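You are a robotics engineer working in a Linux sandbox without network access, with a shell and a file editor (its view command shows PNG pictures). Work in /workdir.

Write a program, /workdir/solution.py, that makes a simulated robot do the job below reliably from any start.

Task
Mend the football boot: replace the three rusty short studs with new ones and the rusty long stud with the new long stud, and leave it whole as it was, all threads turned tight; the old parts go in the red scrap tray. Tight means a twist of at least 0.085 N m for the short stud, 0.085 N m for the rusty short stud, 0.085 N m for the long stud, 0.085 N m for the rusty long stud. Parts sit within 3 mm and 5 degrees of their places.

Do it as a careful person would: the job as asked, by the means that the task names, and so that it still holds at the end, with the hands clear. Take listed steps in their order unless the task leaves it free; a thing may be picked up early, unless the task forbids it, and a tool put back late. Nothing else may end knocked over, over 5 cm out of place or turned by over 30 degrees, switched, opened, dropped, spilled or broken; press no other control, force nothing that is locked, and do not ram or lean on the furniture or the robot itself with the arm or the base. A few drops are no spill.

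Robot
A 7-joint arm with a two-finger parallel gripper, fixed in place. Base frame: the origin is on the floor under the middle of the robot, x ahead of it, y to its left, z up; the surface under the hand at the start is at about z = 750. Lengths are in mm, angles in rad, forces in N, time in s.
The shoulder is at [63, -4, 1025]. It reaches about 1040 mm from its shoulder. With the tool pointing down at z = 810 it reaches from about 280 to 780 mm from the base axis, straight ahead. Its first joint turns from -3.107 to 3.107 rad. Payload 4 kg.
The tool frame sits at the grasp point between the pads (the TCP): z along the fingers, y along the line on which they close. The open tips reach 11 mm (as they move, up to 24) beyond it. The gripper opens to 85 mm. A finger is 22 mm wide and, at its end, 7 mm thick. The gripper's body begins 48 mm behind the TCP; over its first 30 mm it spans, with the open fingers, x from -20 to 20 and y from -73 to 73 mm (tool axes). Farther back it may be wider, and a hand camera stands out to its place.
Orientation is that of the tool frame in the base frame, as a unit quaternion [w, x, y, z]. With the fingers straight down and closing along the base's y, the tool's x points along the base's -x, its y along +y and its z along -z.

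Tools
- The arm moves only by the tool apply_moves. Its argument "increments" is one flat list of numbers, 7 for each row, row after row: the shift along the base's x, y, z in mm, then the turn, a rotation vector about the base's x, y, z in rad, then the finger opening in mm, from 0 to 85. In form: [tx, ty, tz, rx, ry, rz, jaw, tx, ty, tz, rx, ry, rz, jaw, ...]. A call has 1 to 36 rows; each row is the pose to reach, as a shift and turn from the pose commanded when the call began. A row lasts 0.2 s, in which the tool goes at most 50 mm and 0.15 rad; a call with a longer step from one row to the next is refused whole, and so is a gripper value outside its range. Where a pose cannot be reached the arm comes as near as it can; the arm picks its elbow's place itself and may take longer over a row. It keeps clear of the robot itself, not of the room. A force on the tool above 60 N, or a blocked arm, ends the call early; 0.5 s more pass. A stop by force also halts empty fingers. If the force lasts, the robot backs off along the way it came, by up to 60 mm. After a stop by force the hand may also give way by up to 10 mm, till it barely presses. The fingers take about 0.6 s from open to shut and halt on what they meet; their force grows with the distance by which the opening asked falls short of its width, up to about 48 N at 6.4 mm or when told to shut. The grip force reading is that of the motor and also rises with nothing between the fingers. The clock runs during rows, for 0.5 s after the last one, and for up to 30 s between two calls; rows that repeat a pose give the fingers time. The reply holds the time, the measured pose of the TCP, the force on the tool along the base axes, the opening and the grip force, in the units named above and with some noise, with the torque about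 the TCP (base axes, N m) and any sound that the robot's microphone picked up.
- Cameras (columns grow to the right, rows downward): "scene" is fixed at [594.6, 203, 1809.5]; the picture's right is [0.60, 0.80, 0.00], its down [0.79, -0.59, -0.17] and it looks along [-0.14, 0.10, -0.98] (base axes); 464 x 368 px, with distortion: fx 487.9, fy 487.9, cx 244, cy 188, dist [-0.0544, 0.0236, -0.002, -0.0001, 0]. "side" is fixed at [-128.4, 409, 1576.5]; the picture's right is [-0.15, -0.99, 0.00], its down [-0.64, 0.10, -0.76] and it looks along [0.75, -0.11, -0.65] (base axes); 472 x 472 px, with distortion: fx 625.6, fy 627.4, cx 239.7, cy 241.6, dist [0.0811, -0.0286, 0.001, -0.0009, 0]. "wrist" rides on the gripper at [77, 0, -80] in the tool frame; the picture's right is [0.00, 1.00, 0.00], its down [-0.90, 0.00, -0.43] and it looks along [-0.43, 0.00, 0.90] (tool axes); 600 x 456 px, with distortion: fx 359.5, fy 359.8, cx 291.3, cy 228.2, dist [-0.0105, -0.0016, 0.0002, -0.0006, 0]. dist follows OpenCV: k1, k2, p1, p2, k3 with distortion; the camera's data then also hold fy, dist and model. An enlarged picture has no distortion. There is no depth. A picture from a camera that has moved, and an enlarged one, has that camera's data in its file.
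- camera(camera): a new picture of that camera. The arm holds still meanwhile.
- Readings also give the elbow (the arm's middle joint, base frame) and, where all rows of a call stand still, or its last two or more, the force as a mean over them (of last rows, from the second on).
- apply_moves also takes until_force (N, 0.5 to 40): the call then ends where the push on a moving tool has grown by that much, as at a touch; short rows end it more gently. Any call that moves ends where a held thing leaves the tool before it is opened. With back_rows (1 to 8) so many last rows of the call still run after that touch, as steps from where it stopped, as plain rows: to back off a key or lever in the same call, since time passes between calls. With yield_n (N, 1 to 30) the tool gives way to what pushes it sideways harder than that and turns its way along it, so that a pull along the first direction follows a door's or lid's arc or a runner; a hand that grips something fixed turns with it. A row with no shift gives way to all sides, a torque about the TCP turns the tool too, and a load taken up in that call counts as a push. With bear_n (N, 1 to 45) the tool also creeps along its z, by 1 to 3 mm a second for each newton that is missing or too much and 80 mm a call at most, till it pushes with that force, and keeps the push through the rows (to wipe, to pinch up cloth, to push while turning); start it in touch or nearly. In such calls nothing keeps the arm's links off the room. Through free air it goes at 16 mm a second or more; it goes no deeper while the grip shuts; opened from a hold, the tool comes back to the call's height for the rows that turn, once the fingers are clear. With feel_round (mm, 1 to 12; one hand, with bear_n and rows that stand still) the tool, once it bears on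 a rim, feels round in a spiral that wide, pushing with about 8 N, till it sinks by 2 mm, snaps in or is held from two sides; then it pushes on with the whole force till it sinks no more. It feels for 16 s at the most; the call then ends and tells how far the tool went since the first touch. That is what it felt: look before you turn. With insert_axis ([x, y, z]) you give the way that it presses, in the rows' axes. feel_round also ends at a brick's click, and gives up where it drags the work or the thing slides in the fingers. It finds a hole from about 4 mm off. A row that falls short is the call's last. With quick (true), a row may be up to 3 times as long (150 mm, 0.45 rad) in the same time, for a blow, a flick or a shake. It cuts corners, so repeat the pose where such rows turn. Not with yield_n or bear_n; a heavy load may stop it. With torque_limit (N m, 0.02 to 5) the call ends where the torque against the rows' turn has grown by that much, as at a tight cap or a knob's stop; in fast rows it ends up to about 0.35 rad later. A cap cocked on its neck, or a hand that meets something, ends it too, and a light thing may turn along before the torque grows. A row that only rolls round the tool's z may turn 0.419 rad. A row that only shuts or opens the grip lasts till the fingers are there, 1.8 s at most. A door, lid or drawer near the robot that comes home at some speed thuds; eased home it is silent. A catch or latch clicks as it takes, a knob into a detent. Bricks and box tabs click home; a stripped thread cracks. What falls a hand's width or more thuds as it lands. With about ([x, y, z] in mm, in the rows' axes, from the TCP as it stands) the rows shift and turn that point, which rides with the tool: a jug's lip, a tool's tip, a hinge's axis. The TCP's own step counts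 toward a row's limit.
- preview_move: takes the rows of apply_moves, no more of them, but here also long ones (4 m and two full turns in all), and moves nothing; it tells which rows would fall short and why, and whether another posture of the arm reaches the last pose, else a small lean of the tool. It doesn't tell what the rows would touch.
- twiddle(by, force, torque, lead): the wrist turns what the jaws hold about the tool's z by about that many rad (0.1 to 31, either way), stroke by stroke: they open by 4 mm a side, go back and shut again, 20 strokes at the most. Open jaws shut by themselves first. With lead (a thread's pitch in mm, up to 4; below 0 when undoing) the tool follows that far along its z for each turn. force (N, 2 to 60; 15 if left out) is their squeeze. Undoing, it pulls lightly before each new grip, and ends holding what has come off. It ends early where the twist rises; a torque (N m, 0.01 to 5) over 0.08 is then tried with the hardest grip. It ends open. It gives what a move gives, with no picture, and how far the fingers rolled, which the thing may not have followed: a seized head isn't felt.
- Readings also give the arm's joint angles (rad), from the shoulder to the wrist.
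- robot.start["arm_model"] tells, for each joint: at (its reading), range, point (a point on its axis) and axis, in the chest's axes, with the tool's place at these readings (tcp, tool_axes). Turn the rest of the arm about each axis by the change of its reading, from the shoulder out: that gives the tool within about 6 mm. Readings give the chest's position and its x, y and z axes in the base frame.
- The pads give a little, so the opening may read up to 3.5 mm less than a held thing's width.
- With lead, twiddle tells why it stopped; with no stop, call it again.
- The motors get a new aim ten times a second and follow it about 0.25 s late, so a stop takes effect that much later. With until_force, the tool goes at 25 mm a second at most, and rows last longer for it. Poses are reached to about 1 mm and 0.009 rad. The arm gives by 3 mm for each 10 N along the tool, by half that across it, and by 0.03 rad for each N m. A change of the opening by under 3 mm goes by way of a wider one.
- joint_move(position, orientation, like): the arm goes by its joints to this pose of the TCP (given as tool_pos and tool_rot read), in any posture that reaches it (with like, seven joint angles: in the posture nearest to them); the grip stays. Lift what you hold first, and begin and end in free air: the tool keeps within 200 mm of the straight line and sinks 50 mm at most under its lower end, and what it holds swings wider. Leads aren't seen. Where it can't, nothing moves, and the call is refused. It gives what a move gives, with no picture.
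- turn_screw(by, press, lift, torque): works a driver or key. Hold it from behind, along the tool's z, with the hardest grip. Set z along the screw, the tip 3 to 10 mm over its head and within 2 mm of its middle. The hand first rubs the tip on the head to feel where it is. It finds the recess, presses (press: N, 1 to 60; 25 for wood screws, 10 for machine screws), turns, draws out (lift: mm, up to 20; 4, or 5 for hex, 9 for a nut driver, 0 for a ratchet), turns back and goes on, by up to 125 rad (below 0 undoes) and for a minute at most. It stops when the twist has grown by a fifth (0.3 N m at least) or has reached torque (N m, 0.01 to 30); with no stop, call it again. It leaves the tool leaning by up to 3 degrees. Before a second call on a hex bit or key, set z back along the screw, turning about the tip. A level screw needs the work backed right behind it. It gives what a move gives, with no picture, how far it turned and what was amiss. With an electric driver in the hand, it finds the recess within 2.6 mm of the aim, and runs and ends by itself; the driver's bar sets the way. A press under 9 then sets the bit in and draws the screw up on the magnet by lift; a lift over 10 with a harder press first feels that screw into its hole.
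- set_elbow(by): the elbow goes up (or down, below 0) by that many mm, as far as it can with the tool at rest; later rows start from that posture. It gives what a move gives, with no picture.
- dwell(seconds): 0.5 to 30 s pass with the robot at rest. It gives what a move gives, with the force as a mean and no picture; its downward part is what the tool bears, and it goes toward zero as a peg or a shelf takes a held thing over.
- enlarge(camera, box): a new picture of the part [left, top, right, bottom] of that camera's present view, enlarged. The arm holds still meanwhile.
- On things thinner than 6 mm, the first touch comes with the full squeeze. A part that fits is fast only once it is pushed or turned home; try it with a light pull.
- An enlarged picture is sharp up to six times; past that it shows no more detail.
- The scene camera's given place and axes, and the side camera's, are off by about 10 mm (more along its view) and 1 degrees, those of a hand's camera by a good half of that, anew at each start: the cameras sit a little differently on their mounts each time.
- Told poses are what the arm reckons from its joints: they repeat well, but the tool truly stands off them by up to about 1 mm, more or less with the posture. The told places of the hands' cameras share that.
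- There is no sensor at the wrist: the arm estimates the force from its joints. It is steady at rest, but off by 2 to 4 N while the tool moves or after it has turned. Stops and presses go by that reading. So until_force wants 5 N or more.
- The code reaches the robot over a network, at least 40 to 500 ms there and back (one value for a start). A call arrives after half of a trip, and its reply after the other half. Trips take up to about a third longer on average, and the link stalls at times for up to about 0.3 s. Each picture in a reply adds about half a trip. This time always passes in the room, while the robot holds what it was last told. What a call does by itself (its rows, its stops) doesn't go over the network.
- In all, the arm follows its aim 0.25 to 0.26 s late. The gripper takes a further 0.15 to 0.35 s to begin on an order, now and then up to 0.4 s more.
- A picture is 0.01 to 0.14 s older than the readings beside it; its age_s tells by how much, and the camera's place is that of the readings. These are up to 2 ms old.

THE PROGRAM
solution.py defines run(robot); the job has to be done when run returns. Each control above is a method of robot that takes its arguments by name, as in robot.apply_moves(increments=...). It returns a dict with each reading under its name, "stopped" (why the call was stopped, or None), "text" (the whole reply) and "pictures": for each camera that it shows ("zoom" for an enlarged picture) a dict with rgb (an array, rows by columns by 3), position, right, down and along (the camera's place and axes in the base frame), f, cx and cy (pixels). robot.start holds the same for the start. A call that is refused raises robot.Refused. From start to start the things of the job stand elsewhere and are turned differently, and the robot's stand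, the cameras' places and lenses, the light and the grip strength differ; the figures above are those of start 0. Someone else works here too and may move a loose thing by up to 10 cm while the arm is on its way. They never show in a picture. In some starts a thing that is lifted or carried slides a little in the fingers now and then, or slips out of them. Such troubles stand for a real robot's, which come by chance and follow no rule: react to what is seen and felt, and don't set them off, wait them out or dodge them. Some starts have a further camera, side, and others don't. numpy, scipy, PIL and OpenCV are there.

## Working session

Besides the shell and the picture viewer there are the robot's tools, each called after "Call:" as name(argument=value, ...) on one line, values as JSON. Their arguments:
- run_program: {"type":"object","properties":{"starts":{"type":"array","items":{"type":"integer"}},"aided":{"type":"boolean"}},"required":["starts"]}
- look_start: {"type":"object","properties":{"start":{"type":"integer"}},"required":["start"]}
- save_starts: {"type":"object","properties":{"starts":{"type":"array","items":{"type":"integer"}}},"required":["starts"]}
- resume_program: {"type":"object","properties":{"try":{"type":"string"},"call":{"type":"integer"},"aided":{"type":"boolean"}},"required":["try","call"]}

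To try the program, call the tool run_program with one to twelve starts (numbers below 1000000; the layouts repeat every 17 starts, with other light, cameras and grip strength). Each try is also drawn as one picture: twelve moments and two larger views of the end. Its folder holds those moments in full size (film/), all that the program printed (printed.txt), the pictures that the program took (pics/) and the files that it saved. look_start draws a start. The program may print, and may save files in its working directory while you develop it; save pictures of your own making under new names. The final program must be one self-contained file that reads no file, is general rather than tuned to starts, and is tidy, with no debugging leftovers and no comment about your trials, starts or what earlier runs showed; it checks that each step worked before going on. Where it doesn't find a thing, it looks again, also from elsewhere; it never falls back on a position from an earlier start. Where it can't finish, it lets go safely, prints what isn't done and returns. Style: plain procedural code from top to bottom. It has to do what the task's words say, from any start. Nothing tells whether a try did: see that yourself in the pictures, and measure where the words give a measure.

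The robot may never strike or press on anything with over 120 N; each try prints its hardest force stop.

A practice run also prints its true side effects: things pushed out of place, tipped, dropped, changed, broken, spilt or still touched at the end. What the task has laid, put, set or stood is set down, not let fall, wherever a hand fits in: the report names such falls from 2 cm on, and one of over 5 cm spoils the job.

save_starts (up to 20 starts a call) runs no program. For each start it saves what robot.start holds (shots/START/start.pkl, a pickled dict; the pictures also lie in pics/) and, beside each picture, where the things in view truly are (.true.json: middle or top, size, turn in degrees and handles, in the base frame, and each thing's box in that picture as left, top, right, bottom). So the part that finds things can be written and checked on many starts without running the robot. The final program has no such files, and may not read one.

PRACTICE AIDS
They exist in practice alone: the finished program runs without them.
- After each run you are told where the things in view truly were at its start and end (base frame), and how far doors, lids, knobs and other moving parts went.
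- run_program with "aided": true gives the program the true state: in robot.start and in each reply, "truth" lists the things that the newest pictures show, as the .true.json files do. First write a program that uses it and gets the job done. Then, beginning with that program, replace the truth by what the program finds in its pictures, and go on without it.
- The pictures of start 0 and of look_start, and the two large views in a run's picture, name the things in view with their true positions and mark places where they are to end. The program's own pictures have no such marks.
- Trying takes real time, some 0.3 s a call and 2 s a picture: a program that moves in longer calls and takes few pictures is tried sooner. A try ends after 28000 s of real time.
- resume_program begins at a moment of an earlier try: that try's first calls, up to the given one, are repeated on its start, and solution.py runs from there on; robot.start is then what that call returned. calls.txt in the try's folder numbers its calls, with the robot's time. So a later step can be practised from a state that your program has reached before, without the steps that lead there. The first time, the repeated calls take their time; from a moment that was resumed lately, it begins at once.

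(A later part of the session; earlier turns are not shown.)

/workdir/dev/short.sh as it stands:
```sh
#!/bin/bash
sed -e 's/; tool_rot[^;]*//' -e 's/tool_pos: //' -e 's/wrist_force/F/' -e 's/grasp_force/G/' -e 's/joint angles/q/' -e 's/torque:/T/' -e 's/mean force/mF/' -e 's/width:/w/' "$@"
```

```bash
cd /workdir && sed -n 4255,4292p runs/020_start25/log.txt | bash dev/short.sh | cut -c1-250; echo; sed -n 3905,3945p runs/020_start32/log.txt | bash dev/short.sh | cut -c1-250; echo;  sed -n 4136,4142p runs/020_start32/log.txt | bash dev/short.sh | cut -c1-250
```

```text
#3633 apply_moves {'increments': 10, 'last': [-1.03, 0.45, 192.0, 0.0, 0.0, 0.0, 0.0]} | t: 9005.0 ; [475.4, -206.2, 976.0] ; F: [1.5, -1.3, -1.2] ; T [0.03, 0.08, 0.04] ; w 16.0 ; G: 53.4 ; q: [-0.614, 0.173, -0.258, 2.075, 0.41, 0.422, -0.576]
#3634 enlarge {'box': [241, 281, 395, 398]} | 3.86 times; it has an f, cx and cy of its own
    >> hold595 [-8.92, 0.0, 26.49] -> [-8.92, 0.0, 26.49] pitch 29.78 -> 29.78 best 0.45 TRUTH short stud err [-0.2, -0.3, 4.1] yaw -65.0(85) tilt 0(0)
#3635 preview_move {'increments': 11, 'last': [76.63, 153.19, 5.45, -0.0, 0.0, 0.09, 0.0]} | every row is in reach
    >> plan [551.99, -58.43, 946.45] roll 36.79 pitch 29.78 far [551.99, -58.43, 981.45] gap 12.0 cpu 0.06
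#3636 apply_moves {'increments': 15, 'last': [76.59, 147.77, 5.45, -0.0, 0.0, 1.14, 0.0]} | t: 9009.7 ; [552.0, -58.9, 981.3] ; F: [-0.4, -1.1, -0.1] ; T [0.11, -0.03, 0.12] ; w 16.0 ; G: 53.1 ; q: [-1.047, 0.464, -0.948, 1.852, 0.04, 0.606, 0.721]
#3637 apply_moves {'increments': 2, 'until_force': 15, 'last': [-0.01, 0.47, 0.15, -0.0, 0.0, 0.0, 0.0]} | t: 9010.9 ; [551.8, -58.3, 981.0] ; F: [-0.3, 0.6, -1.0] ; T [-0.11, -0.11, -0.04] ; w 16.0 ; G: 53.9 ; q: [-1.038, 0.461, -0.942, 1.85, 0.045,
#3638 enlarge {'box': [241, 281, 395, 398]} | 3.86 times; it has an f, cx and cy of its own
    >> hold596 [-8.92, 0.0, 26.49] -> [-8.92, 0.0, 26.49] pitch 29.78 -> 29.78 best 0.42 TRUTH short stud err [0.5, 0.3, 4.1] yaw 0.0(150) tilt 0(0)
#3639 apply_moves {'increments': 2, 'until_force': 15, 'last': [0.19, -0.13, -25.55, 0.0, 0.0, -0.0, 0.0]} | t: 9013.5 ; [552.2, -58.3, 955.5] ; F: [-0.6, -0.3, -1.0] ; T [0.21, -0.04, 0.04] ; w 16.0 ; G: 54.0 ; q: [-1.005, 0.497, -0.906, 1.892, 0.07
#3640 apply_moves {'increments': 20, 'until_force': 8, 'last': [0.0, 0.0, -22.0, 0.0, 0.0, 0.0, 0.0]} | t: 9017.8 ; [552.0, -59.0, 941.0] ; F: [1.3, 0.8, 2.2] ; T [-0.26, 0.29, -0.07] ; w 16.0 ; G: 53.6 ; q: [-0.988, 0.52, -0.883, 1.915, 0.086, 0.49,
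    >> bring short -5.45
    >> TROUBLE ('the stud does not find the socket',)
#3641 apply_moves {'increments': 5, 'last': [-0.01, 0.57, 40.45, -0.0, 0.0, 0.0, 0.0]} | t: 9019.6 ; [551.7, -57.7, 981.3] ; F: [1.1, 2.1, 0.9] ; mF: [0.18, 1.97, 1.41] ; T [-0.37, 0.11, -0.36] ; w 16.0 ; G: 53.8 ; q: [-1.035, 0.459, -0.939, 1.85, 0.
#3642 apply_moves {'increments': 1, 'last': [0.0, 0.0, 0.0, 0.0, 0.0, 0.0, 0.0]} | t: 9020.5 ; [551.7, -57.7, 981.1] ; F: [0.5, 1.6, 0.2] ; mF: [0.48, 1.67, 0.52] ; T [-0.27, 0.0, -0.33] ; w 16.0 ; G: 54.0 ; q: [-1.035, 0.459, -0.939, 1.85, 0.04, 0.6
#3643 apply_moves {'increments': 10, 'last': [-74.87, 233.67, 83.34, -0.02, 0.07, -0.52, 0.0]} | t: 9023.4 ; [477.5, 176.4, 1064.8] ; F: [1.2, 0.4, 1.1] ; T [-0.19, 0.18, -0.13] ; w 16.0 ; G: 53.4 ; q: [0.106, 0.112, -0.494, 1.796, 0.379, 0.902, -0.7
#3644 enlarge {'box': [0, 0, 600, 456]} | 0.98 times; it has an f, cx and cy of its own
#3645 apply_moves {'increments': 3, 'last': [44.38, -30.35, -0.16, -0.0, 0.0, 0.0, 0.0]} | t: 9025.1 ; [522.2, 144.8, 1064.3] ; F: [0.9, 1.6, 0.8] ; T [-0.29, 0.13, -0.21] ; w 16.0 ; G: 53.7 ; q: [0.026, 0.173, -0.452, 1.726, 0.346, 0.883, -0.628]
#3646 enlarge {'box': [0, 0, 600, 456]} | 0.98 times; it has an f, cx and cy of its own
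#3647 apply_moves {'increments': 3, 'last': [44.73, -28.68, 0.34, -0.0, -0.0, 0.0, 0.0]} | t: 9027.0 ; [566.4, 115.8, 1064.4] ; F: [0.9, 2.7, 1.1] ; T [-0.4, 0.14, -0.33] ; w 16.0 ; G: 54.0 ; q: [-0.038, 0.243, -0.426, 1.642, 0.326, 0.874, -0.504]
#3648 enlarge {'box': [0, 0, 600, 456]} | 0.98 times; it has an f, cx and cy of its own
#3649 apply_moves {'increments': 5, 'last': [-89.42, -29.83, 0.24, 0.0, 0.0, -0.01, 0.0]} | t: 9029.2 ; [476.8, 86.9, 1065.2] ; F: [0.6, 1.6, 0.8] ; T [-0.25, 0.17, -0.14] ; w 16.0 ; G: 53.7 ; q: [-0.124, 0.012, -0.419, 1.887, 0.18, 0.827, -0.387]
#3650 enlarge {'box': [0, 0, 600, 456]} | 0.98 times; it has an f, cx and cy of its own
#3651 apply_moves {'increments': 3, 'last': [45.22, -30.85, -0.56, 0.0, -0.0, 0.0, 0.0]} | t: 9031.0 ; [522.3, 56.1, 1064.1] ; F: [0.8, 1.0, 1.1] ; T [-0.2, 0.14, -0.1] ; w 16.0 ; G: 53.8 ; q: [-0.176, 0.101, -0.37, 1.803, 0.155, 0.808, -0.267]
#3652 enlarge {'box': [0, 0, 600, 456]} | 0.98 times; it has an f, cx and cy of its own
#3653 apply_moves {'increments': 3, 'last': [44.77, -29.98, 0.54, -0.0, 0.0, 0.0, 0.0]} | t: 9032.8 ; [567.0, 26.2, 1064.9] ; F: [0.7, 1.0, 1.4] ; T [-0.27, -0.02, -0.23] ; w 16.0 ; G: 53.7 ; q: [-0.216, 0.197, -0.34, 1.689, 0.145, 0.824, -0.176]
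#3654 enlarge {'box': [0, 0, 600, 456]} | 0.98 times; it has an f, cx and cy of its own
#3655 apply_moves {'increments': 5, 'last': [-89.88, -30.23, -0.26, -0.0, 0.0, 0.0, 0.0]} | t: 9035.1 ; [477.2, -4.3, 1064.7] ; F: [1.3, 1.0, 1.0] ; T [-0.11, 0.21, -0.19] ; w 16.0 ; G: 53.8 ; q: [-0.333, -0.023, -0.304, 1.92, -0.026, 0.803, 0.044]
#3656 enlarge {'box': [0, 0, 600, 456]} | 0.98 times; it has an f, cx and cy of its own
#3657 apply_moves {'increments': 3, 'last': [44.96, -29.65, -0.06, 0.0, -0.0, -0.0, 0.0]} | t: 9036.9 ; [522.4, -34.5, 1064.1] ; F: [-0.2, 0.9, 0.2] ; T [-0.25, -0.05, -0.07] ; w 16.0 ; G: 53.3 ; q: [-0.354, 0.089, -0.271, 1.812, -0.019, 0.801, 0.103
#3658 enlarge {'box': [0, 0, 600, 456]} | 0.98 times; it has an f, cx and cy of its own
#3659 apply_moves {'increments': 3, 'last': [44.81, -29.38, 0.54, 0.0, 0.0, 0.0, 0.0]} | t: 9038.7 ; [566.4, -63.4, 1064.8] ; F: [-1.0, 0.7, 1.3] ; T [-0.26, -0.13, -0.02] ; w 16.0 ; G: 53.9 ; q: [-0.374, 0.199, -0.248, 1.679, -0.016, 0.827, 0.152]
#3660 enlarge {'box': [0, 0, 600, 456]} | 0.98 times; it has an f, cx and cy of its own
#3661 apply_moves {'increments': 5, 'last': [-89.14, -30.62, -0.16, 0.0, 0.0, -0.0, 0.0]} | t: 9040.8 ; [477.4, -93.5, 1064.9] ; F: [0.8, 1.0, 0.5] ; T [-0.01, 0.08, -0.17] ; w 0.0 ; G: 43.5 ; q: [-0.522, 0.009, -0.201, 1.89, -0.182, 0.826, 0.419] ; 
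#3662 enlarge {'box': [0, 0, 600, 456]} | 0.98 times; it has an f, cx and cy of its own
#3663 apply_moves {'increments': 3, 'last': [44.91, -30.45, -0.26, 0.0, 0.0, -0.0, 0.0]} | t: 9042.2 ; [477.7, -93.5, 1064.6] ; F: [-0.4, 1.6, 0.0] ; T [-0.29, -0.1, -0.1] ; w 0.0 ; G: 43.3 ; q: [-0.52, 0.01, -0.201, 1.89, -0.182, 0.824, 0.417] ; sto
    >> TROUBLE ('the arm stopped on its way: stopped in row 1: the held thing left the tool; the commanded pose is now the measured one',)
#3664 apply_moves {'increments': 2, 'last': [0.0, 0.0, 0.0, 0.0, 0.0, 0.0, 0.0]} | t: 9043.4 ; [477.7, -93.4, 1064.8] ; F: [-0.6, 1.9, 0.1] ; mF: [-0.23, 1.96, -0.1] ; T [-0.3, -0.16, -0.15] ; w 0.0 ; G: 43.1 ; q: [-0.52, 0.01, -0.201, 1.89, -0.182, 

#3357 apply_moves {'increments': 2, 'until_force': 15, 'last': [-0.37, 0.54, 0.3, 0.0, 0.0, 0.0, 28.0]} | t: 8361.8 ; [595.1, 138.6, 806.4] ; F: [0.3, -0.2, -0.8] ; T [0.01, 0.02, -0.01] ; w 27.7 ; G: 0.1 ; q: [0.721, 0.895, 0.749, 1.51, -0.6, 0.923,
#3358 apply_moves {'increments': 2, 'until_force': 15, 'last': [0.33, -0.26, 0.0, 0.0, 0.0, 0.0, 28.0]} | t: 8363.1 ; [595.9, 137.9, 806.4] ; F: [-0.5, 0.2, -0.5] ; T [-0.02, -0.04, 0.0] ; w 27.7 ; G: 0.1 ; q: [0.719, 0.895, 0.749, 1.506, -0.6, 0.925
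#3359 apply_moves {'increments': 2, 'until_force': 15, 'last': [-0.47, 0.44, -10.0, 0.0, 0.0, 0.0, 28.0]} | t: 8364.5 ; [595.3, 138.4, 795.9] ; F: [0.1, 0.5, 0.8] ; T [-0.15, -0.04, 0.04] ; w 27.7 ; G: 0.0 ; q: [0.707, 0.909, 0.733, 1.51, -0.609, 0.9
#3360 apply_moves {'increments': 2, 'until_force': 15, 'last': [0.13, -0.06, 0.5, -0.0, -0.01, -0.01, 28.0]} | t: 8365.7 ; [594.9, 138.7, 797.3] ; F: [-0.7, 0.1, -1.1] ; T [0.01, -0.12, -0.06] ; w 27.7 ; G: 0.0 ; q: [0.716, 0.908, 0.738, 1.515, -0.60
#3361 apply_moves {'increments': 2, 'until_force': 15, 'last': [0.53, -0.36, -0.9, 0.0, 0.0, 0.0, 28.0]} | t: 8367.0 ; [596.1, 138.1, 796.2] ; F: [0.0, 0.1, 0.6] ; T [-0.02, -0.02, 0.01] ; w 27.7 ; G: 0.0 ; q: [0.714, 0.911, 0.738, 1.513, -0.609, 0.9
#3362 apply_moves {'increments': 1, 'last': [0.0, 0.0, 0.0, 0.0, 0.0, 0.0, 0.0]} | t: 8368.4 ; [596.1, 138.2, 796.1] ; F: [0.0, -0.5, 1.0] ; mF: [-0.05, -0.27, 0.82] ; T [0.08, 0.0, 0.0] ; w 15.8 ; G: 51.5 ; q: [0.709, 0.911, 0.735, 1.508, -0.611, 0.
    >> close516 moved [-0.12, -0.15, 0.0] score 0.58 width 15.8 TRUTH short stud err [-1.1, 0.8, 2.6] yaw -77.0(60) tilt 7(0)
#3363 apply_moves {'increments': 9, 'last': [-12.48, 13.64, 179.8, 0.0, 0.0, 0.0, 0.0]} | t: 8371.1 ; [582.8, 151.7, 976.0] ; F: [1.1, 0.9, -0.2] ; T [-0.14, 0.15, -0.04] ; w 15.8 ; G: 52.1 ; q: [0.791, 0.681, 0.86, 1.311, -0.435, 1.302, -0.798]
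#3364 enlarge {'box': [223, 233, 374, 348]} | 3.94 times; it has an f, cx and cy of its own
    >> hold517 [-1.25, 0.0, 26.08] -> [-1.25, 0.0, 26.08] pitch 6.05 -> 6.05 best 0.38 TRUTH short stud err [-1.2, 1.7, 2.4] yaw -77.0(72) tilt 7(0)
#3365 preview_move {'increments': 10, 'last': [-27.52, -105.92, 2.77, -0.01, -0.0, 0.14, 0.0]} | every row is in reach
    >> plan [554.99, 44.3, 943.77] roll 14.89 pitch 6.05 far [554.99, 44.3, 978.77] gap 12.0 cpu 0.08
#3366 apply_moves {'increments': 11, 'last': [-27.81, -107.4, 2.77, -0.0, -0.0, 1.18, 0.0]} | t: 8375.5 ; [555.7, 44.2, 979.1] ; F: [0.3, -1.0, -0.6] ; T [0.09, 0.18, -0.03] ; w 15.8 ; G: 51.7 ; q: [0.438, 0.457, 0.553, 1.552, -0.305, 1.108, 0.532]
#3367 apply_moves {'increments': 2, 'until_force': 15, 'last': [-0.71, 0.1, -0.33, 0.0, 0.0, 0.0, 0.0]} | t: 8376.7 ; [555.1, 44.7, 978.5] ; F: [0.4, 0.2, 0.3] ; T [-0.05, 0.02, -0.01] ; w 15.8 ; G: 51.8 ; q: [0.433, 0.461, 0.552, 1.546, -0.311, 1.11
#3368 enlarge {'box': [223, 233, 374, 348]} | 3.94 times; it has an f, cx and cy of its own
    >> hold518 [-1.25, 0.0, 26.08] -> [-1.25, 0.0, 26.08] pitch 6.05 -> 6.05 best 0.39 TRUTH short stud err [-1.5, -0.8, 3.9] yaw -10.0(140) tilt 7(0)
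#3369 apply_moves {'increments': 2, 'until_force': 15, 'last': [-0.11, -0.4, -25.73, -0.0, -0.0, 0.0, 0.0]} | t: 8379.5 ; [554.7, 43.9, 952.3] ; F: [0.9, 0.2, 1.2] ; T [-0.01, 0.12, 0.05] ; w 15.8 ; G: 52.1 ; q: [0.426, 0.482, 0.536, 1.604, -0.323, 1
#3370 apply_moves {'increments': 2, 'until_force': 15, 'last': [0.29, 0.4, 0.47, 0.0, 0.0, -0.01, 0.0]} | t: 8380.8 ; [554.8, 44.5, 952.7] ; F: [0.3, -0.1, -0.9] ; T [0.05, 0.01, 0.0] ; w 15.8 ; G: 51.8 ; q: [0.422, 0.487, 0.536, 1.593, -0.326, 1.049
#3371 apply_moves {'increments': 20, 'until_force': 8, 'last': [0.0, 0.0, -22.0, 0.0, 0.0, 0.0, 0.0]} | t: 8385.0 ; [554.5, 44.0, 940.4] ; F: [-0.5, -0.6, 2.4] ; T [0.09, -0.04, 0.04] ; w 15.8 ; G: 51.7 ; q: [0.431, 0.501, 0.55, 1.62, -0.351, 1.014, 
    >> bring short -3.37
#3372 apply_moves {'increments': 11, 'last': [0.28, 2.05, -2.0, -0.0, 0.0, -1.05, 0.0]} | t: 8388.2 ; [555.4, 46.1, 940.2] ; F: [-2.0, 0.2, 2.8] ; T [-0.01, -0.2, -0.03] ; w 15.8 ; G: 51.8 ; q: [0.684, 0.593, 0.871, 1.599, -0.433, 1.077, -0.431]
#3373 apply_moves {'increments': 4, 'last': [0.62, 0.05, 7.8, -0.0, -0.0, -0.0, 0.0]} | t: 8389.8 ; [555.7, 46.2, 946.3] ; F: [-0.8, 0.3, -2.4] ; T [-0.06, -0.19, -0.09] ; w 15.8 ; G: 51.9 ; q: [0.684, 0.586, 0.873, 1.587, -0.426, 1.093, -0.436]
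    >> TROUBLE ('the thread has not taken',)
#3374 apply_moves {'increments': 5, 'last': [-0.12, -0.32, 32.57, 0.0, 0.0, 0.0, 0.0]} | t: 8391.6 ; [555.5, 46.6, 978.8] ; F: [-1.5, 0.0, -0.6] ; mF: [-1.68, -0.27, -0.3] ; T [-0.02, -0.32, -0.08] ; w 15.8 ; G: 51.8 ; q: [0.693, 0.552, 0.888, 1.525,
#3375 apply_moves {'increments': 1, 'last': [0.0, 0.0, 0.0, 0.0, 0.0, 0.0, 0.0]} | t: 8392.7 ; [555.5, 46.5, 978.7] ; F: [-1.3, 0.0, -0.4] ; mF: [-1.43, -0.09, -0.55] ; T [-0.01, -0.28, -0.09] ; w 15.8 ; G: 51.9 ; q: [0.693, 0.552, 0.888, 1.525, -0.3
#3376 apply_moves {'increments': 10, 'last': [-100.47, 230.48, 85.84, -0.11, -0.32, 0.72, 0.0]} | t: 8395.6 ; [455.0, 277.1, 1064.3] ; F: [-1.4, -2.0, 1.2] ; T [0.23, -0.27, 0.11] ; w 15.8 ; G: 52.3 ; q: [1.473, 0.229, 0.84, 1.705, 0.115, 0.927, -0.7
#3377 enlarge {'box': [0, 0, 600, 456]} | 0.98 times; it has an f, cx and cy of its own
#3378 apply_moves {'increments': 3, 'last': [45.87, -28.71, 0.34, -0.0, -0.0, 0.0, 0.0]} | t: 8397.6 ; [501.6, 247.6, 1065.0] ; F: [-1.4, -1.4, 0.4] ; T [0.14, -0.2, -0.05] ; w 15.8 ; G: 52.0 ; q: [1.3, 0.262, 0.82, 1.669, 0.026, 0.894, -0.517]
#3379 enlarge {'box': [0, 0, 600, 456]} | 0.98 times; it has an f, cx and cy of its own
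#3380 apply_moves {'increments': 3, 'last': [45.12, -27.91, -0.36, -0.0, 0.0, -0.0, 0.0]} | t: 8399.6 ; [546.6, 220.2, 1063.9] ; F: [-1.5, -0.5, 1.2] ; T [0.01, -0.12, -0.03] ; w 15.8 ; G: 52.0 ; q: [1.148, 0.321, 0.822, 1.607, -0.098, 0.888, -0.326]
#3381 enlarge {'box': [0, 0, 600, 456]} | 0.98 times; it has an f, cx and cy of its own
#3382 apply_moves {'increments': 5, 'last': [-88.99, -33.08, 0.74, -0.0, 0.0, -0.0, 0.0]} | t: 8401.9 ; [457.1, 187.0, 1065.2] ; F: [1.0, -0.4, 0.8] ; T [0.09, 0.16, 0.01] ; w 15.8 ; G: 51.7 ; q: [1.412, 0.051, 0.859, 1.862, 0.243, 0.873, -0.66]
#3383 enlarge {'box': [0, 0, 600, 456]} | 0.98 times; it has an f, cx and cy of its own
#3384 apply_moves {'increments': 3, 'last': [46.36, -28.58, -0.56, -0.0, 0.0, 0.0, 0.0]} | t: 8404.0 ; [503.9, 158.1, 1064.0] ; F: [-1.3, 0.1, 0.2] ; T [-0.03, -0.25, -0.08] ; w 15.8 ; G: 51.8 ; q: [1.23, 0.14, 0.89, 1.798, 0.051, 0.838, -0.361]
#3385 enlarge {'box': [0, 0, 600, 456]} | 0.98 times; it has an f, cx and cy of its own
#3386 apply_moves {'increments': 3, 'last': [45.4, -28.37, 0.64, 0.0, -0.0, -0.0, 0.0]} | t: 8406.1 ; [549.0, 129.5, 1064.3] ; F: [-1.1, 0.6, 0.9] ; T [-0.09, -0.06, -0.05] ; w 15.8 ; G: 51.5 ; q: [1.059, 0.234, 0.904, 1.714, -0.14, 0.843, -0.119]
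#3387 enlarge {'box': [0, 0, 600, 456]} | 0.98 times; it has an f, cx and cy of its own
#3388 apply_moves {'increments': 5, 'last': [-88.8, -32.34, 0.34, -0.0, 0.0, 0.01, 0.0]} | t: 8408.4 ; [460.1, 98.1, 1065.3] ; F: [-0.3, -1.2, 0.4] ; T [0.12, -0.08, 0.12] ; w 15.8 ; G: 51.7 ; q: [1.244, -0.087, 0.853, 1.951, 0.284, 0.843, -0.494]
#3389 enlarge {'box': [0, 0, 600, 456]} | 0.98 times; it has an f, cx and cy of its own
#3390 apply_moves {'increments': 3, 'last': [45.94, -29.64, -0.66, -0.0, 0.0, -0.0, 0.0]} | t: 8410.4 ; [506.5, 67.3, 1064.4] ; F: [-2.2, -0.1, 0.8] ; T [-0.03, -0.31, -0.1] ; w 15.8 ; G: 52.2 ; q: [1.143, 0.051, 1.009, 1.869, 0.007, 0.803, -0.117]
#3391 enlarge {'box': [0, 0, 600, 456]} | 0.98 times; it has an f, cx and cy of its own

#3574 apply_moves {'increments': 3, 'last': [45.79, -28.33, -0.16, -0.0, 0.0, -0.0, 0.0]} | t: 8647.1 ; [552.3, 40.2, 1064.9] ; F: [-0.7, 0.8, 0.6] ; T [-0.16, -0.21, -0.09] ; w 15.8 ; G: 52.0 ; q: [0.016, 0.152, -0.093, 1.731, 0.061, 0.817, -0.112]
#3575 enlarge {'box': [0, 0, 600, 456]} | 0.98 times; it has an f, cx and cy of its own
#3576 apply_moves {'increments': 5, 'last': [-89.52, -33.01, -0.26, -0.0, -0.0, 0.01, 0.0]} | t: 8649.4 ; [463.1, 7.5, 1064.4] ; F: [-0.5, 0.0, 0.5] ; T [0.04, -0.18, -0.09] ; w 15.8 ; G: 52.0 ; q: [-0.054, -0.063, -0.059, 1.96, -0.017, 0.803, 0.038]
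#3577 enlarge {'box': [0, 0, 600, 456]} | 0.98 times; it has an f, cx and cy of its own
#3578 apply_moves {'increments': 3, 'last': [45.53, -29.0, 0.24, 0.0, -0.0, -0.01, 0.0]} | t: 8651.4 ; [507.8, -21.8, 1064.6] ; F: [-2.4, 0.2, 0.2] ; T [-0.06, -0.33, -0.14] ; w 0.0 ; G: 41.8 ; q: [-0.093, 0.042, -0.003, 1.857, -0.073, 0.799, 0.152] 
#3579 enlarge {'box': [0, 0, 600, 456]} | 0.98 times; it has an f, cx and cy of its own
#3580 apply_moves {'increments': 3, 'last': [46.67, -28.4, 0.04, -0.0, 0.0, 0.0, 0.0]} | t: 8652.8 ; [507.5, -22.7, 1064.1] ; F: [-0.6, 0.6, -0.7] ; T [0.04, -0.07, -0.14] ; w 0.0 ; G: 41.5 ; q: [-0.091, 0.042, -0.002, 1.859, -0.073, 0.799, 0.152] ; 
```

```bash
cd /workdir && grep -n "bring short 4" runs/020_start19/log.txt; sed -n 300,350p runs/020_start19/log.txt | bash dev/short.sh | cut -c1-260;  sed -n 583,590p runs/020_start19/log.txt | bash dev/short.sh | cut -c1-250
```

```text
346:    >> bring short 4.13
#263 apply_moves {'increments': 4, 'last': [23.17, -59.45, 2.72, 0.24, 0.1, -0.03, 28.0]} | t: 1050.2 ; [495.5, 104.9, 1011.0] ; F: [-0.2, 0.3, -0.1] ; T [-0.03, -0.07, -0.11] ; w 28.8 ; G: 0.1 ; q: [-0.113, 0.279, -0.171, 1.712, -0.305, 1.038, 0.415]
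#264 enlarge {'box': [240, 105, 340, 181]} | 5.95 times; it has an f, cx and cy of its own
#265 apply_moves {'increments': 6, 'last': [-47.46, 119.16, 1.42, -0.48, -0.2, 0.06, 28.0]} | t: 1052.8 ; [448.7, 224.2, 1013.5] ; F: [1.3, 0.4, -0.4] ; T [-0.1, -0.07, -0.22] ; w 28.8 ; G: 0.0 ; q: [0.579, 0.278, -0.201, 1.707, 0.426, 1.08, -0.52]
#266 enlarge {'box': [241, 107, 341, 183]} | 5.95 times; it has an f, cx and cy of its own
    >> identify id028 [524.74, 185.76, 766.86] None [] cpu 4.41
#267 apply_moves {'increments': 16, 'last': [34.01, -438.49, -4.77, 0.27, -0.01, -0.87, 28.0]} | t: 1062.4 ; [481.4, -215.1, 1007.7] ; F: [0.0, -0.4, -0.6] ; T [0.09, -0.03, -0.13] ; w 28.8 ; G: 0.1 ; q: [-0.283, 0.276, 0.251, 1.693, -0.096, 0.96, 0.091]
#268 enlarge {'box': [240, 104, 340, 180]} | 5.95 times; it has an f, cx and cy of its own
#269 apply_moves {'increments': 6, 'last': [-63.22, -126.73, 15.53, 0.47, -0.23, -0.06, 28.0]} | t: 1064.9 ; [418.8, -341.2, 1024.1] ; F: [0.5, 0.8, -1.7] ; T [0.01, -0.09, -0.15] ; w 28.8 ; G: 0.0 ; q: [-0.946, 0.499, 0.236, 1.428, -0.658, 1.421, 0.745]
#270 enlarge {'box': [242, 107, 342, 183]} | 5.95 times; it has an f, cx and cy of its own
    >> identify id029 [533.58, -240.08, 768.71] None [] cpu 4.49
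#271 apply_moves {'increments': 4, 'last': [35.21, 70.23, -11.68, -0.23, 0.11, 0.02, 28.0]} | t: 1071.6 ; [454.2, -270.6, 1012.6] ; F: [-0.7, 0.1, -0.6] ; T [-0.07, -0.24, -0.16] ; w 28.8 ; G: 0.2 ; q: [-0.625, 0.33, 0.243, 1.635, -0.443, 1.101, 0.503]
#272 enlarge {'box': [241, 106, 341, 182]} | 5.95 times; it has an f, cx and cy of its own
#273 apply_moves {'increments': 6, 'last': [57.26, 112.96, -0.18, -0.47, 0.24, 0.07, 28.0]} | t: 1074.2 ; [511.8, -157.3, 1011.7] ; F: [0.9, 0.4, -0.8] ; T [-0.15, -0.15, 0.0] ; w 28.8 ; G: 0.1 ; q: [0.063, 0.333, 0.276, 1.635, 0.25, 1.044, -0.33]
#274 enlarge {'box': [241, 107, 341, 183]} | 5.95 times; it has an f, cx and cy of its own
    >> identify id030 [533.58, -240.08, 768.71] None [] cpu 4.38
#275 apply_moves {'increments': 14, 'last': [53.07, 237.34, 11.53, 0.81, -0.0, 0.76, 28.0]} | t: 1083.0 ; [564.4, 79.5, 1023.4] ; F: [-0.1, -0.5, -2.5] ; T [0.37, -0.13, -0.14] ; w 28.8 ; G: 0.0 ; q: [-0.255, 0.536, -0.148, 1.367, -0.487, 1.342, 0.571]
#276 enlarge {'box': [241, 105, 341, 181]} | 5.95 times; it has an f, cx and cy of its own
#277 apply_moves {'increments': 6, 'last': [-57.27, 125.95, -14.67, -0.47, -0.23, 0.06, 28.0]} | t: 1085.8 ; [507.2, 206.0, 1008.9] ; F: [-0.1, 0.3, -0.5] ; T [0.03, -0.14, -0.11] ; w 28.8 ; G: 0.1 ; q: [0.354, 0.316, -0.094, 1.63, 0.031, 0.967, -0.021]
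#278 enlarge {'box': [243, 107, 343, 183]} | 5.95 times; it has an f, cx and cy of its own
    >> identify id031 [558.95, 229.26, 777.15] short False 0.68 -0.01 [558.96, 232.49, 770.04] tilt 0.0 TRUTH short stud err [-0.0, -0.5, 0.0] yaw -90.0(60) tilt 0(0) cpu 0.76
#279 preview_move {'increments': 9, 'last': [44.14, 26.49, -34.9, 0.1, -0.46, -0.43, 28.0]} | every row is in reach
    >> plan [551.34, 232.49, 796.64] roll -25.3 pitch 40.0 far [551.34, 232.49, 974.0] gap 11.89 cpu 0.92
#280 apply_moves {'increments': 9, 'last': [44.14, 26.49, -34.9, 0.1, -0.46, -0.43, 28.0]} | t: 1091.6 ; [550.9, 231.8, 973.9] ; F: [0.1, 0.0, -0.4] ; T [-0.11, -0.23, -0.15] ; w 28.8 ; G: 0.0 ; q: [1.079, 0.363, 0.541, 1.974, 0.635, 0.337, -1.168]
#281 apply_moves {'increments': 6, 'until_force': 15, 'last': [0.44, 0.69, -142.26, 0.0, -0.01, -0.0, 28.0]} | t: 1098.5 ; [551.4, 232.7, 831.6] ; F: [0.8, 0.2, 1.2] ; T [0.16, 0.26, -0.02] ; w 28.8 ; G: 0.0 ; q: [1.257, 0.806, 0.859, 2.121, 0.703, -0.188, -1.
#282 enlarge {'box': [224, 266, 354, 364]} | 4.61 times; it has an f, cx and cy of its own
#283 apply_moves {'increments': 2, 'until_force': 15, 'last': [-0.24, 0.02, -24.96, -0.0, -0.0, 0.01, 28.0]} | t: 1101.8 ; [551.5, 232.4, 806.4] ; F: [0.7, 0.4, -0.3] ; T [-0.05, -0.12, -0.05] ; w 28.8 ; G: 0.0 ; q: [1.274, 0.902, 0.894, 2.138, 0.637, -0.29, -
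#284 apply_moves {'increments': 2, 'until_force': 15, 'last': [-0.34, 0.32, 0.24, -0.0, 0.01, 0.0, 28.0]} | t: 1103.0 ; [551.0, 233.4, 806.8] ; F: [-1.1, 0.2, -0.5] ; T [0.02, -0.15, 0.02] ; w 28.8 ; G: 0.0 ; q: [1.262, 0.892, 0.88, 2.133, 0.653, -0.281, -1.47
#285 apply_moves {'increments': 2, 'until_force': 15, 'last': [0.16, -0.68, -0.16, -0.0, -0.0, -0.01, 28.0]} | t: 1104.2 ; [551.5, 232.4, 806.8] ; F: [0.1, -0.6, -0.3] ; T [0.1, -0.01, 0.03] ; w 28.8 ; G: 0.1 ; q: [1.262, 0.89, 0.878, 2.131, 0.649, -0.274, -1.
#286 apply_moves {'increments': 2, 'until_force': 15, 'last': [-0.34, 0.32, -10.16, 0.0, -0.0, 0.0, 28.0]} | t: 1105.6 ; [551.4, 232.5, 796.0] ; F: [-0.6, 0.1, 0.6] ; T [-0.05, -0.02, 0.05] ; w 28.8 ; G: 0.1 ; q: [1.264, 0.925, 0.881, 2.133, 0.625, -0.3, -1.47
#287 apply_moves {'increments': 2, 'until_force': 15, 'last': [-0.24, 0.22, 0.64, 0.0, -0.0, 0.0, 28.0]} | t: 1106.9 ; [550.6, 232.7, 796.4] ; F: [0.5, 1.2, -0.5] ; T [-0.13, 0.06, -0.1] ; w 28.8 ; G: 0.0 ; q: [1.276, 0.937, 0.895, 2.14, 0.616, -0.316, -1.466]
#288 apply_moves {'increments': 2, 'until_force': 15, 'last': [0.56, 0.02, 0.24, 0.0, 0.01, -0.0, 28.0]} | t: 1108.2 ; [551.8, 232.6, 796.5] ; F: [1.1, -0.7, 0.5] ; T [0.04, 0.17, 0.09] ; w 28.8 ; G: 0.0 ; q: [1.265, 0.93, 0.89, 2.14, 0.618, -0.321, -1.468]
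#289 apply_moves {'increments': 1, 'last': [0.0, 0.0, 0.0, 0.0, 0.0, 0.0, 0.0]} | t: 1109.8 ; [551.3, 232.5, 797.0] ; F: [0.5, -1.1, 0.1] ; mF: [0.67, -0.9, 0.22] ; T [0.09, 0.13, 0.08] ; w 16.1 ; G: 51.7 ; q: [1.26, 0.922, 0.878, 2.133, 0.627, -0.3, -1.471]
    >> close032 moved [-0.18, 0.24, 0.0] score 0.58 width 16.1 TRUTH short stud err [0.8, 0.7, 0.0] yaw -90.0(60) tilt 0(0)
#290 apply_moves {'increments': 9, 'last': [-0.46, -0.11, 177.5, -0.0, 0.0, -0.0, 0.0]} | t: 1112.5 ; [551.2, 232.8, 975.0] ; F: [1.3, -1.9, 0.0] ; T [0.12, 0.27, 0.22] ; w 16.1 ; G: 51.7 ; q: [1.028, 0.353, 0.468, 1.976, 0.728, 0.351, -1.258]
#291 enlarge {'box': [220, 265, 356, 368]} | 4.39 times; it has an f, cx and cy of its own
    >> hold033 [-11.76, 0.0, 24.71] -> [-11.76, 0.0, 24.71] pitch 40.24 -> 40.24 best 0.44 TRUTH short stud err [0.0, -0.1, 1.5] yaw -90.0(60) tilt 0(0)
#292 preview_move {'increments': 10, 'last': [44.69, -316.54, 4.17, 0.0, -0.01, -0.7, 0.0]} | every row is in reach
    >> plan [594.82, -90.64, 944.17] roll 29.5 pitch 40.24 far [594.82, -90.64, 979.17] gap 12.0 cpu 0.06
#293 apply_moves {'increments': 12, 'last': [43.62, -323.44, 4.17, 0.0, -0.01, 0.35, 0.0]} | t: 1117.4 ; [594.0, -91.1, 979.0] ; F: [0.1, -1.4, -1.2] ; T [0.07, 0.0, 0.11] ; w 16.1 ; G: 51.9 ; q: [-1.173, 0.597, -1.084, 1.911, 0.29, 0.339, 0.436]
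#294 apply_moves {'increments': 2, 'until_force': 15, 'last': [0.82, 0.46, 0.17, -0.0, 0.0, -0.0, 0.0]} | t: 1118.5 ; [595.2, -89.9, 979.2] ; F: [0.1, 0.3, 0.8] ; T [-0.07, 0.05, 0.01] ; w 16.1 ; G: 51.7 ; q: [-1.157, 0.593, -1.073, 1.901, 0.288, 0.353, 0.429]
#295 enlarge {'box': [220, 265, 356, 368]} | 4.39 times; it has an f, cx and cy of its own
    >> hold034 [-11.76, 0.0, 24.71] -> [-11.76, 0.0, 24.71] pitch 40.24 -> 40.24 best 0.45 TRUTH short stud err [-0.4, 0.6, 0.7] yaw -70.0(80) tilt 0(0)
#296 apply_moves {'increments': 2, 'until_force': 15, 'last': [-0.38, -0.74, -26.03, 0.0, -0.0, -0.0, 0.0]} | t: 1121.4 ; [594.9, -90.2, 952.1] ; F: [0.4, -0.5, 1.0] ; T [-0.05, 0.17, 0.07] ; w 16.1 ; G: 51.9 ; q: [-1.119, 0.621, -1.009, 1.951, 0.312, 0.253, 0
#297 apply_moves {'increments': 2, 'until_force': 15, 'last': [-0.08, -0.44, 1.07, -0.0, 0.0, 0.01, 0.0]} | t: 1122.7 ; [594.9, -91.2, 953.7] ; F: [-0.3, 0.7, -1.1] ; T [-0.03, -0.09, -0.09] ; w 16.1 ; G: 51.9 ; q: [-1.129, 0.628, -1.021, 1.944, 0.314, 0.265, 
#298 apply_moves {'increments': 2, 'until_force': 15, 'last': [-0.08, 0.56, -0.53, -0.0, 0.0, -0.0, 0.0]} | t: 1123.9 ; [594.7, -90.9, 953.7] ; F: [0.2, -0.3, -0.4] ; T [0.02, -0.03, 0.05] ; w 16.1 ; G: 51.7 ; q: [-1.122, 0.623, -1.016, 1.939, 0.314, 0.278, 0.
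#299 apply_moves {'increments': 20, 'until_force': 8, 'last': [0.0, 0.0, -22.0, 0.0, 0.0, 0.0, 0.0]} | t: 1126.3 ; [594.8, -89.9, 948.3] ; F: [-0.7, -0.3, 1.3] ; T [0.0, -0.03, -0.12] ; w 16.1 ; G: 52.3 ; q: [-1.105, 0.625, -0.997, 1.95, 0.318, 0.257, 0.426] ;
    >> bring short 4.13
    >> TROUBLE ('the stud does not find the socket',)
#300 apply_moves {'increments': 5, 'last': [0.02, -0.74, 30.87, -0.0, 0.0, -0.0, 0.0]} | t: 1128.2 ; [594.7, -90.7, 978.2] ; F: [-0.2, -0.3, 0.1] ; mF: [-0.45, -0.12, 0.43] ; T [0.13, 0.0, -0.06] ; w 16.1 ; G: 51.8 ; q: [-1.157, 0.592, -1.07, 1.902, 0.286, 0.3
#301 apply_moves {'increments': 1, 'last': [0.0, 0.0, 0.0, 0.0, 0.0, 0.0, 0.0]} | t: 1129.2 ; [594.7, -90.7, 978.1] ; F: [-0.3, -0.2, -0.2] ; mF: [-0.38, -0.4, -0.14] ; T [0.14, -0.04, -0.07] ; w 16.1 ; G: 51.8 ; q: [-1.157, 0.592, -1.07, 1.902, 0.286, 0.347, 
#302 apply_moves {'increments': 9, 'last': [-126.98, -182.39, 86.44, -0.05, 0.25, -0.34, 0.0]} | t: 1132.0 ; [467.3, -274.1, 1064.2] ; F: [0.9, -0.2, -0.2] ; T [0.08, 0.1, -0.01] ; w 16.1 ; G: 52.0 ; q: [-1.595, 0.415, -1.147, 1.639, 0.175, 0.932, 0.483]
    >> survey sole 906.0 tray [569.66, -212.7, 778.0] on sole 5 spots [[586.0, 320.0, 761.0], [607.0, 299.0, 826.0], [710.0, 165.0, 819.0], [601.0, 123.0, 858.0], [706.0, -105.0, 806.0], [618.0, 230.0, 781.0], [584.0, 195.0, 778.0], [614.0, -214.0, 7
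    >> TROUBLE ('the hand finds no room',)
#527 apply_moves {'increments': 2, 'last': [0.0, 0.0, 0.0, 0.0, 0.0, 0.0, 0.0]} | t: 1436.4 ; [555.2, 327.7, 1064.7] ; F: [0.5, 0.0, -0.1] ; mF: [0.5, -0.08, -0.06] ; T [0.12, 0.08, -0.12] ; w 16.1 ; G: 51.7 ; q: [0.522, 0.466, -0.344, 1.319, 0.527, 
#528 apply_moves {'increments': 1, 'last': [0.0, 0.0, 0.0, 0.0, 0.0, 0.0, 0.0]} | t: 1437.4 ; [555.2, 327.7, 1064.7] ; F: [0.4, 0.2, -0.1] ; mF: [0.39, 0.16, -0.06] ; T [0.07, 0.05, -0.13] ; w 16.1 ; G: 52.2 ; q: [0.522, 0.466, -0.342, 1.319, 0.527, 
#529 apply_moves {'increments': 4, 'last': [-89.71, -0.8, -0.06, -0.0, 0.0, 0.0, 0.0]} | t: 1439.0 ; [465.5, 326.6, 1064.7] ; F: [-0.1, -0.4, 0.2] ; T [0.17, 0.03, 0.03] ; w 0.0 ; G: 41.1 ; q: [0.613, 0.316, -0.356, 1.539, 0.531, 1.08, -1.14] ; heard
#530 enlarge {'box': [0, 0, 600, 456]} | 0.98 times; it has an f, cx and cy of its own
#531 apply_moves {'increments': 3, 'last': [45.11, -29.53, -0.06, -0.0, 0.0, 0.0, 0.0]} | t: 1440.4 ; [467.4, 324.5, 1065.2] ; F: [0.8, -2.4, -0.4] ; T [0.27, 0.07, 0.12] ; w 0.0 ; G: 41.6 ; q: [0.613, 0.316, -0.351, 1.538, 0.531, 1.082, -1.138] ; st
    >> TROUBLE ('the arm stopped on its way: stopped in row 1: the held thing left the tool; the commanded pose is now the measured one',)
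```

```bash
cd /workdir && for s in 21 32; do grep -n -B3 -A3 "REFUSED" runs/020_start$s/log.txt | bash dev/short.sh | cut -c1-300 | head -16; echo; done; grep -n -B2 "TROUBLE ('the arm stopped on its way: None" runs/020_start30/log.txt | bash dev/short.sh | cut -c1-420 | head -12; grep -h TROUBLE runs/020_start*/log.txt runs/016_start*/log.txt | cut -c1-90 | sort | uniq -c | sort -rn
```

```text
597-#515 apply_moves {'increments': 3, 'last': [-5.08, 1.19, 3.15, 0.05, -0.03, -0.23, 28.0]} | t: 2417.3 ; [599.4, -124.4, 1010.5] ; F: [0.3, -1.0, -0.6] ; T [0.18, 0.14, -0.01] ; w 28.1 ; G: 0.0 ; q: [0.504, 0.834, 1.517, 1.445, 2.161, -1.443, -2.429]
598-#516 enlarge {'box': [208, 98, 362, 215]} | 3.87 times; it has an f, cx and cy of its own
599-#517 apply_moves {'increments': 5, 'last': [-91.17, 21.03, 84.5, 0.05, 0.22, 0.01, 28.0]} | t: 2420.2 ; [507.9, -102.7, 1095.8] ; F: [0.4, -0.4, 0.4] ; T [-0.01, 0.08, -0.08] ; w 28.1 ; G: 0.0 ; q: [0.531, 0.707, 1.588, 1.297, 2.412, -1.787, -2.494]
600:#518 joint_move REFUSED it found no way there; nothing moved
601-#519 apply_moves {'increments': 1, 'last': [0.0, 0.0, 0.0, 0.0, 0.0, 0.0, 28.0]} | t: 2421.9 ; [508.1, -102.7, 1095.6] ; F: [0.3, -0.6, 0.0] ; mF: [0.16, -0.67, -0.11] ; T [0.02, 0.06, -0.09] ; w 28.1 ; G: 0.0 ; q: [0.529, 0.707, 1.588, 1.295, 2.412, -1.787, -2.494]
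602-#520 apply_moves {'increments': 2, 'last': [0.0, 0.0, 0.0, 0.0, 0.0, 0.0, 28.0]} | t: 2423.2 ; [508.1, -102.7, 1095.6] ; F: [-0.2, -0.7, -0.1] ; mF: [-0.07, -0.65, -0.02] ; T [0.06, -0.04, -0.05] ; w 28.1 ; G: 0.0 ; q: [0.529, 0.707, 1.588, 1.295, 2.412, -1.787, -2.494]
603-#521 apply_moves {'increments': 1, 'last': [0.0, 0.0, 0.0, 0.0, 0.0, 0.0, 85.0]} | t: 2424.9 ; [508.1, -102.7, 1095.6] ; F: [-0.3, 0.0, -0.4] ; mF: [-0.22, -0.32, -0.3] ; T [-0.02, -0.04, -0.03] ; w 85.2 ; G: 0.1 ; q: [0.529, 0.707, 1.588, 1.295, 2.412, -1.787, -2.494]

2750-#2365 enlarge {'box': [246, 100, 346, 176]} | 5.95 times; it has an f, cx and cy of its own
2751-    >> identify id361 [560.44, 289.14, 760.68] None [] cpu 3.77
2752-#2366 apply_moves {'increments': 7, 'last': [28.92, 8.58, 92.5, -0.58, 0.4, -0.14, 28.0]} | t: 6154.5 ; [500.7, 131.1, 1095.2] ; F: [-0.4, -0.7, -2.4] ; T [0.03, -0.02, -0.02] ; w 28.4 ; G: 0.1 ; q: [-2.183, -0.777, -1.504, 1.232, -0.81, 1.857, 0.7]
2753:#2367 joint_move REFUSED it found no way there; nothing moved
2754-#2368 apply_moves {'increments': 1, 'last': [0.0, 0.0, 0.0, 0.0, 0.0, 0.0, 28.0]} | t: 6155.8 ; [500.7, 131.1, 1095.0] ; F: [-0.5, -0.8, -1.8] ; mF: [-0.44, -0.73, -1.89] ; T [0.08, -0.02, -0.04] ; w 28.4 ; G: 0.2 ; q: [-2.183, -0.775, -1.504, 1.236, -0.812, 1.855, 0.702]
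2755-#2369 apply_moves {'increments': 2, 'last': [0.0, 0.0, 0.0, 0.0, 0.0, 0.0, 28.0]} | t: 6157.0 ; [500.7, 131.1, 1094.9] ; F: [-0.6, -0.8, -1.8] ; mF: [-0.53, -0.74, -1.8] ; T [0.09, -0.04, -0.03] ; w 28.4 ; G: 0.0 ; q: [-2.183, -0.775, -1.504, 1.236, -0.812, 1.855, 0.702]
2756-#2370 apply_moves {'increments': 1, 'last': [0.0, 0.0, 0.0, 0.0, 0.0, 0.0, 85.0]} | t: 6158.9 ; [500.7, 131.1, 1094.9] ; F: [-0.3, -0.7, -1.7] ; mF: [-0.43, -0.71, -1.67] ; T [0.06, -0.01, -0.03] ; w 85.3 ; G: 0.1 ; q: [-2.183, -0.775, -1.504, 1.236, -0.812, 1.855, 0.702]

1262-#1092 enlarge {'box': [0, 0, 600, 456]} | 0.98 times; it has an f, cx and cy of its own
1263-#1093 apply_moves {'increments': 3, 'last': [45.23, -29.63, -0.06, 0.0, 0.0, 0.0, 85.0]} | t: 3511.7 ; [448.0, -611.0, 1064.7] ; F: [-0.8, -6.4, 1.4] ; T [0.69, -0.12, 0.31] ; w 85.2 ; G: 0.1 ; q: [-1.178, 1.107, 0.044, 0.033, -0.464, 1.801, 1.049] ; out of reach, approached as far as the arm can: row 2 (row 2: joint 4 at its end (1 is at the shoulder); short by 16.0 mm and 0.0 rad)
1264:    >> TROUBLE ('the arm stopped on its way: None',)
--
2102-#1819 enlarge {'box': [0, 0, 600, 456]} | 0.98 times; it has an f, cx and cy of its own
2103-#1820 apply_moves {'increments': 3, 'last': [45.63, -29.23, 0.64, -0.0, -0.0, 0.0, 85.0]} | t: 4978.1 ; [449.5, -611.2, 1063.9] ; F: [0.3, -5.3, 0.3] ; T [0.88, -0.05, 0.46] ; w 85.2 ; G: 0.1 ; q: [-1.175, 1.103, 0.103, 0.047, -0.524, 1.792, 1.054] ; out of reach, approached as far as the arm can: row 2 (row 2: joint 4 at its end (1 is at the shoulder); short by 15.0 mm and 0.0 rad)
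2104:    >> TROUBLE ('the arm stopped on its way: None',)
--
2403-#2087 enlarge {'box': [0, 0, 600, 456]} | 0.98 times; it has an f, cx and cy of its own
2404-#2088 apply_moves {'increments': 3, 'last': [45.03, -30.03, -0.06, -0.0, -0.0, -0.0, 85.0]} | t: 5466.8 ; [449.1, -611.4, 1063.8] ; F: [-0.2, -3.8, 0.7] ; T [0.38, -0.14, 0.19] ; w 84.8 ; G: 0.1 ; q: [-1.161, 1.1, 0.716, 0.04, -1.129, 1.813, 1.052] ; out of reach, approached as far as the arm can: row 2 (row 2: joint 4 at its end (1 is at the shoulder); short by 15.0 mm and 0.0 rad)
2405:    >> TROUBLE ('the arm stopped on its way: None',)
    100     >> TROUBLE ('the hand finds no room',)
     42     >> TROUBLE ('the arm stopped on its way: None',)
     12     >> TROUBLE ('the stud that is wanted is nowhere in sight',)
      9     >> TROUBLE ('the four rusty studs are not all in sight',)
      5     >> TROUBLE ("the arm stopped on its way: stopped in row 2: the force on the tool chang
      3     >> TROUBLE ('the stud does not find the socket',)
      3     >> TROUBLE ('the arm stopped on its way: stopped in row 1: the held thing left the too
      1     >> TROUBLE ('the thread has not taken',)
      1     >> TROUBLE ('the rusty stud is still in the socket',)
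      1     >> TROUBLE ("the arm stopped on its way: stopped in row 1: the force on the tool chang
```

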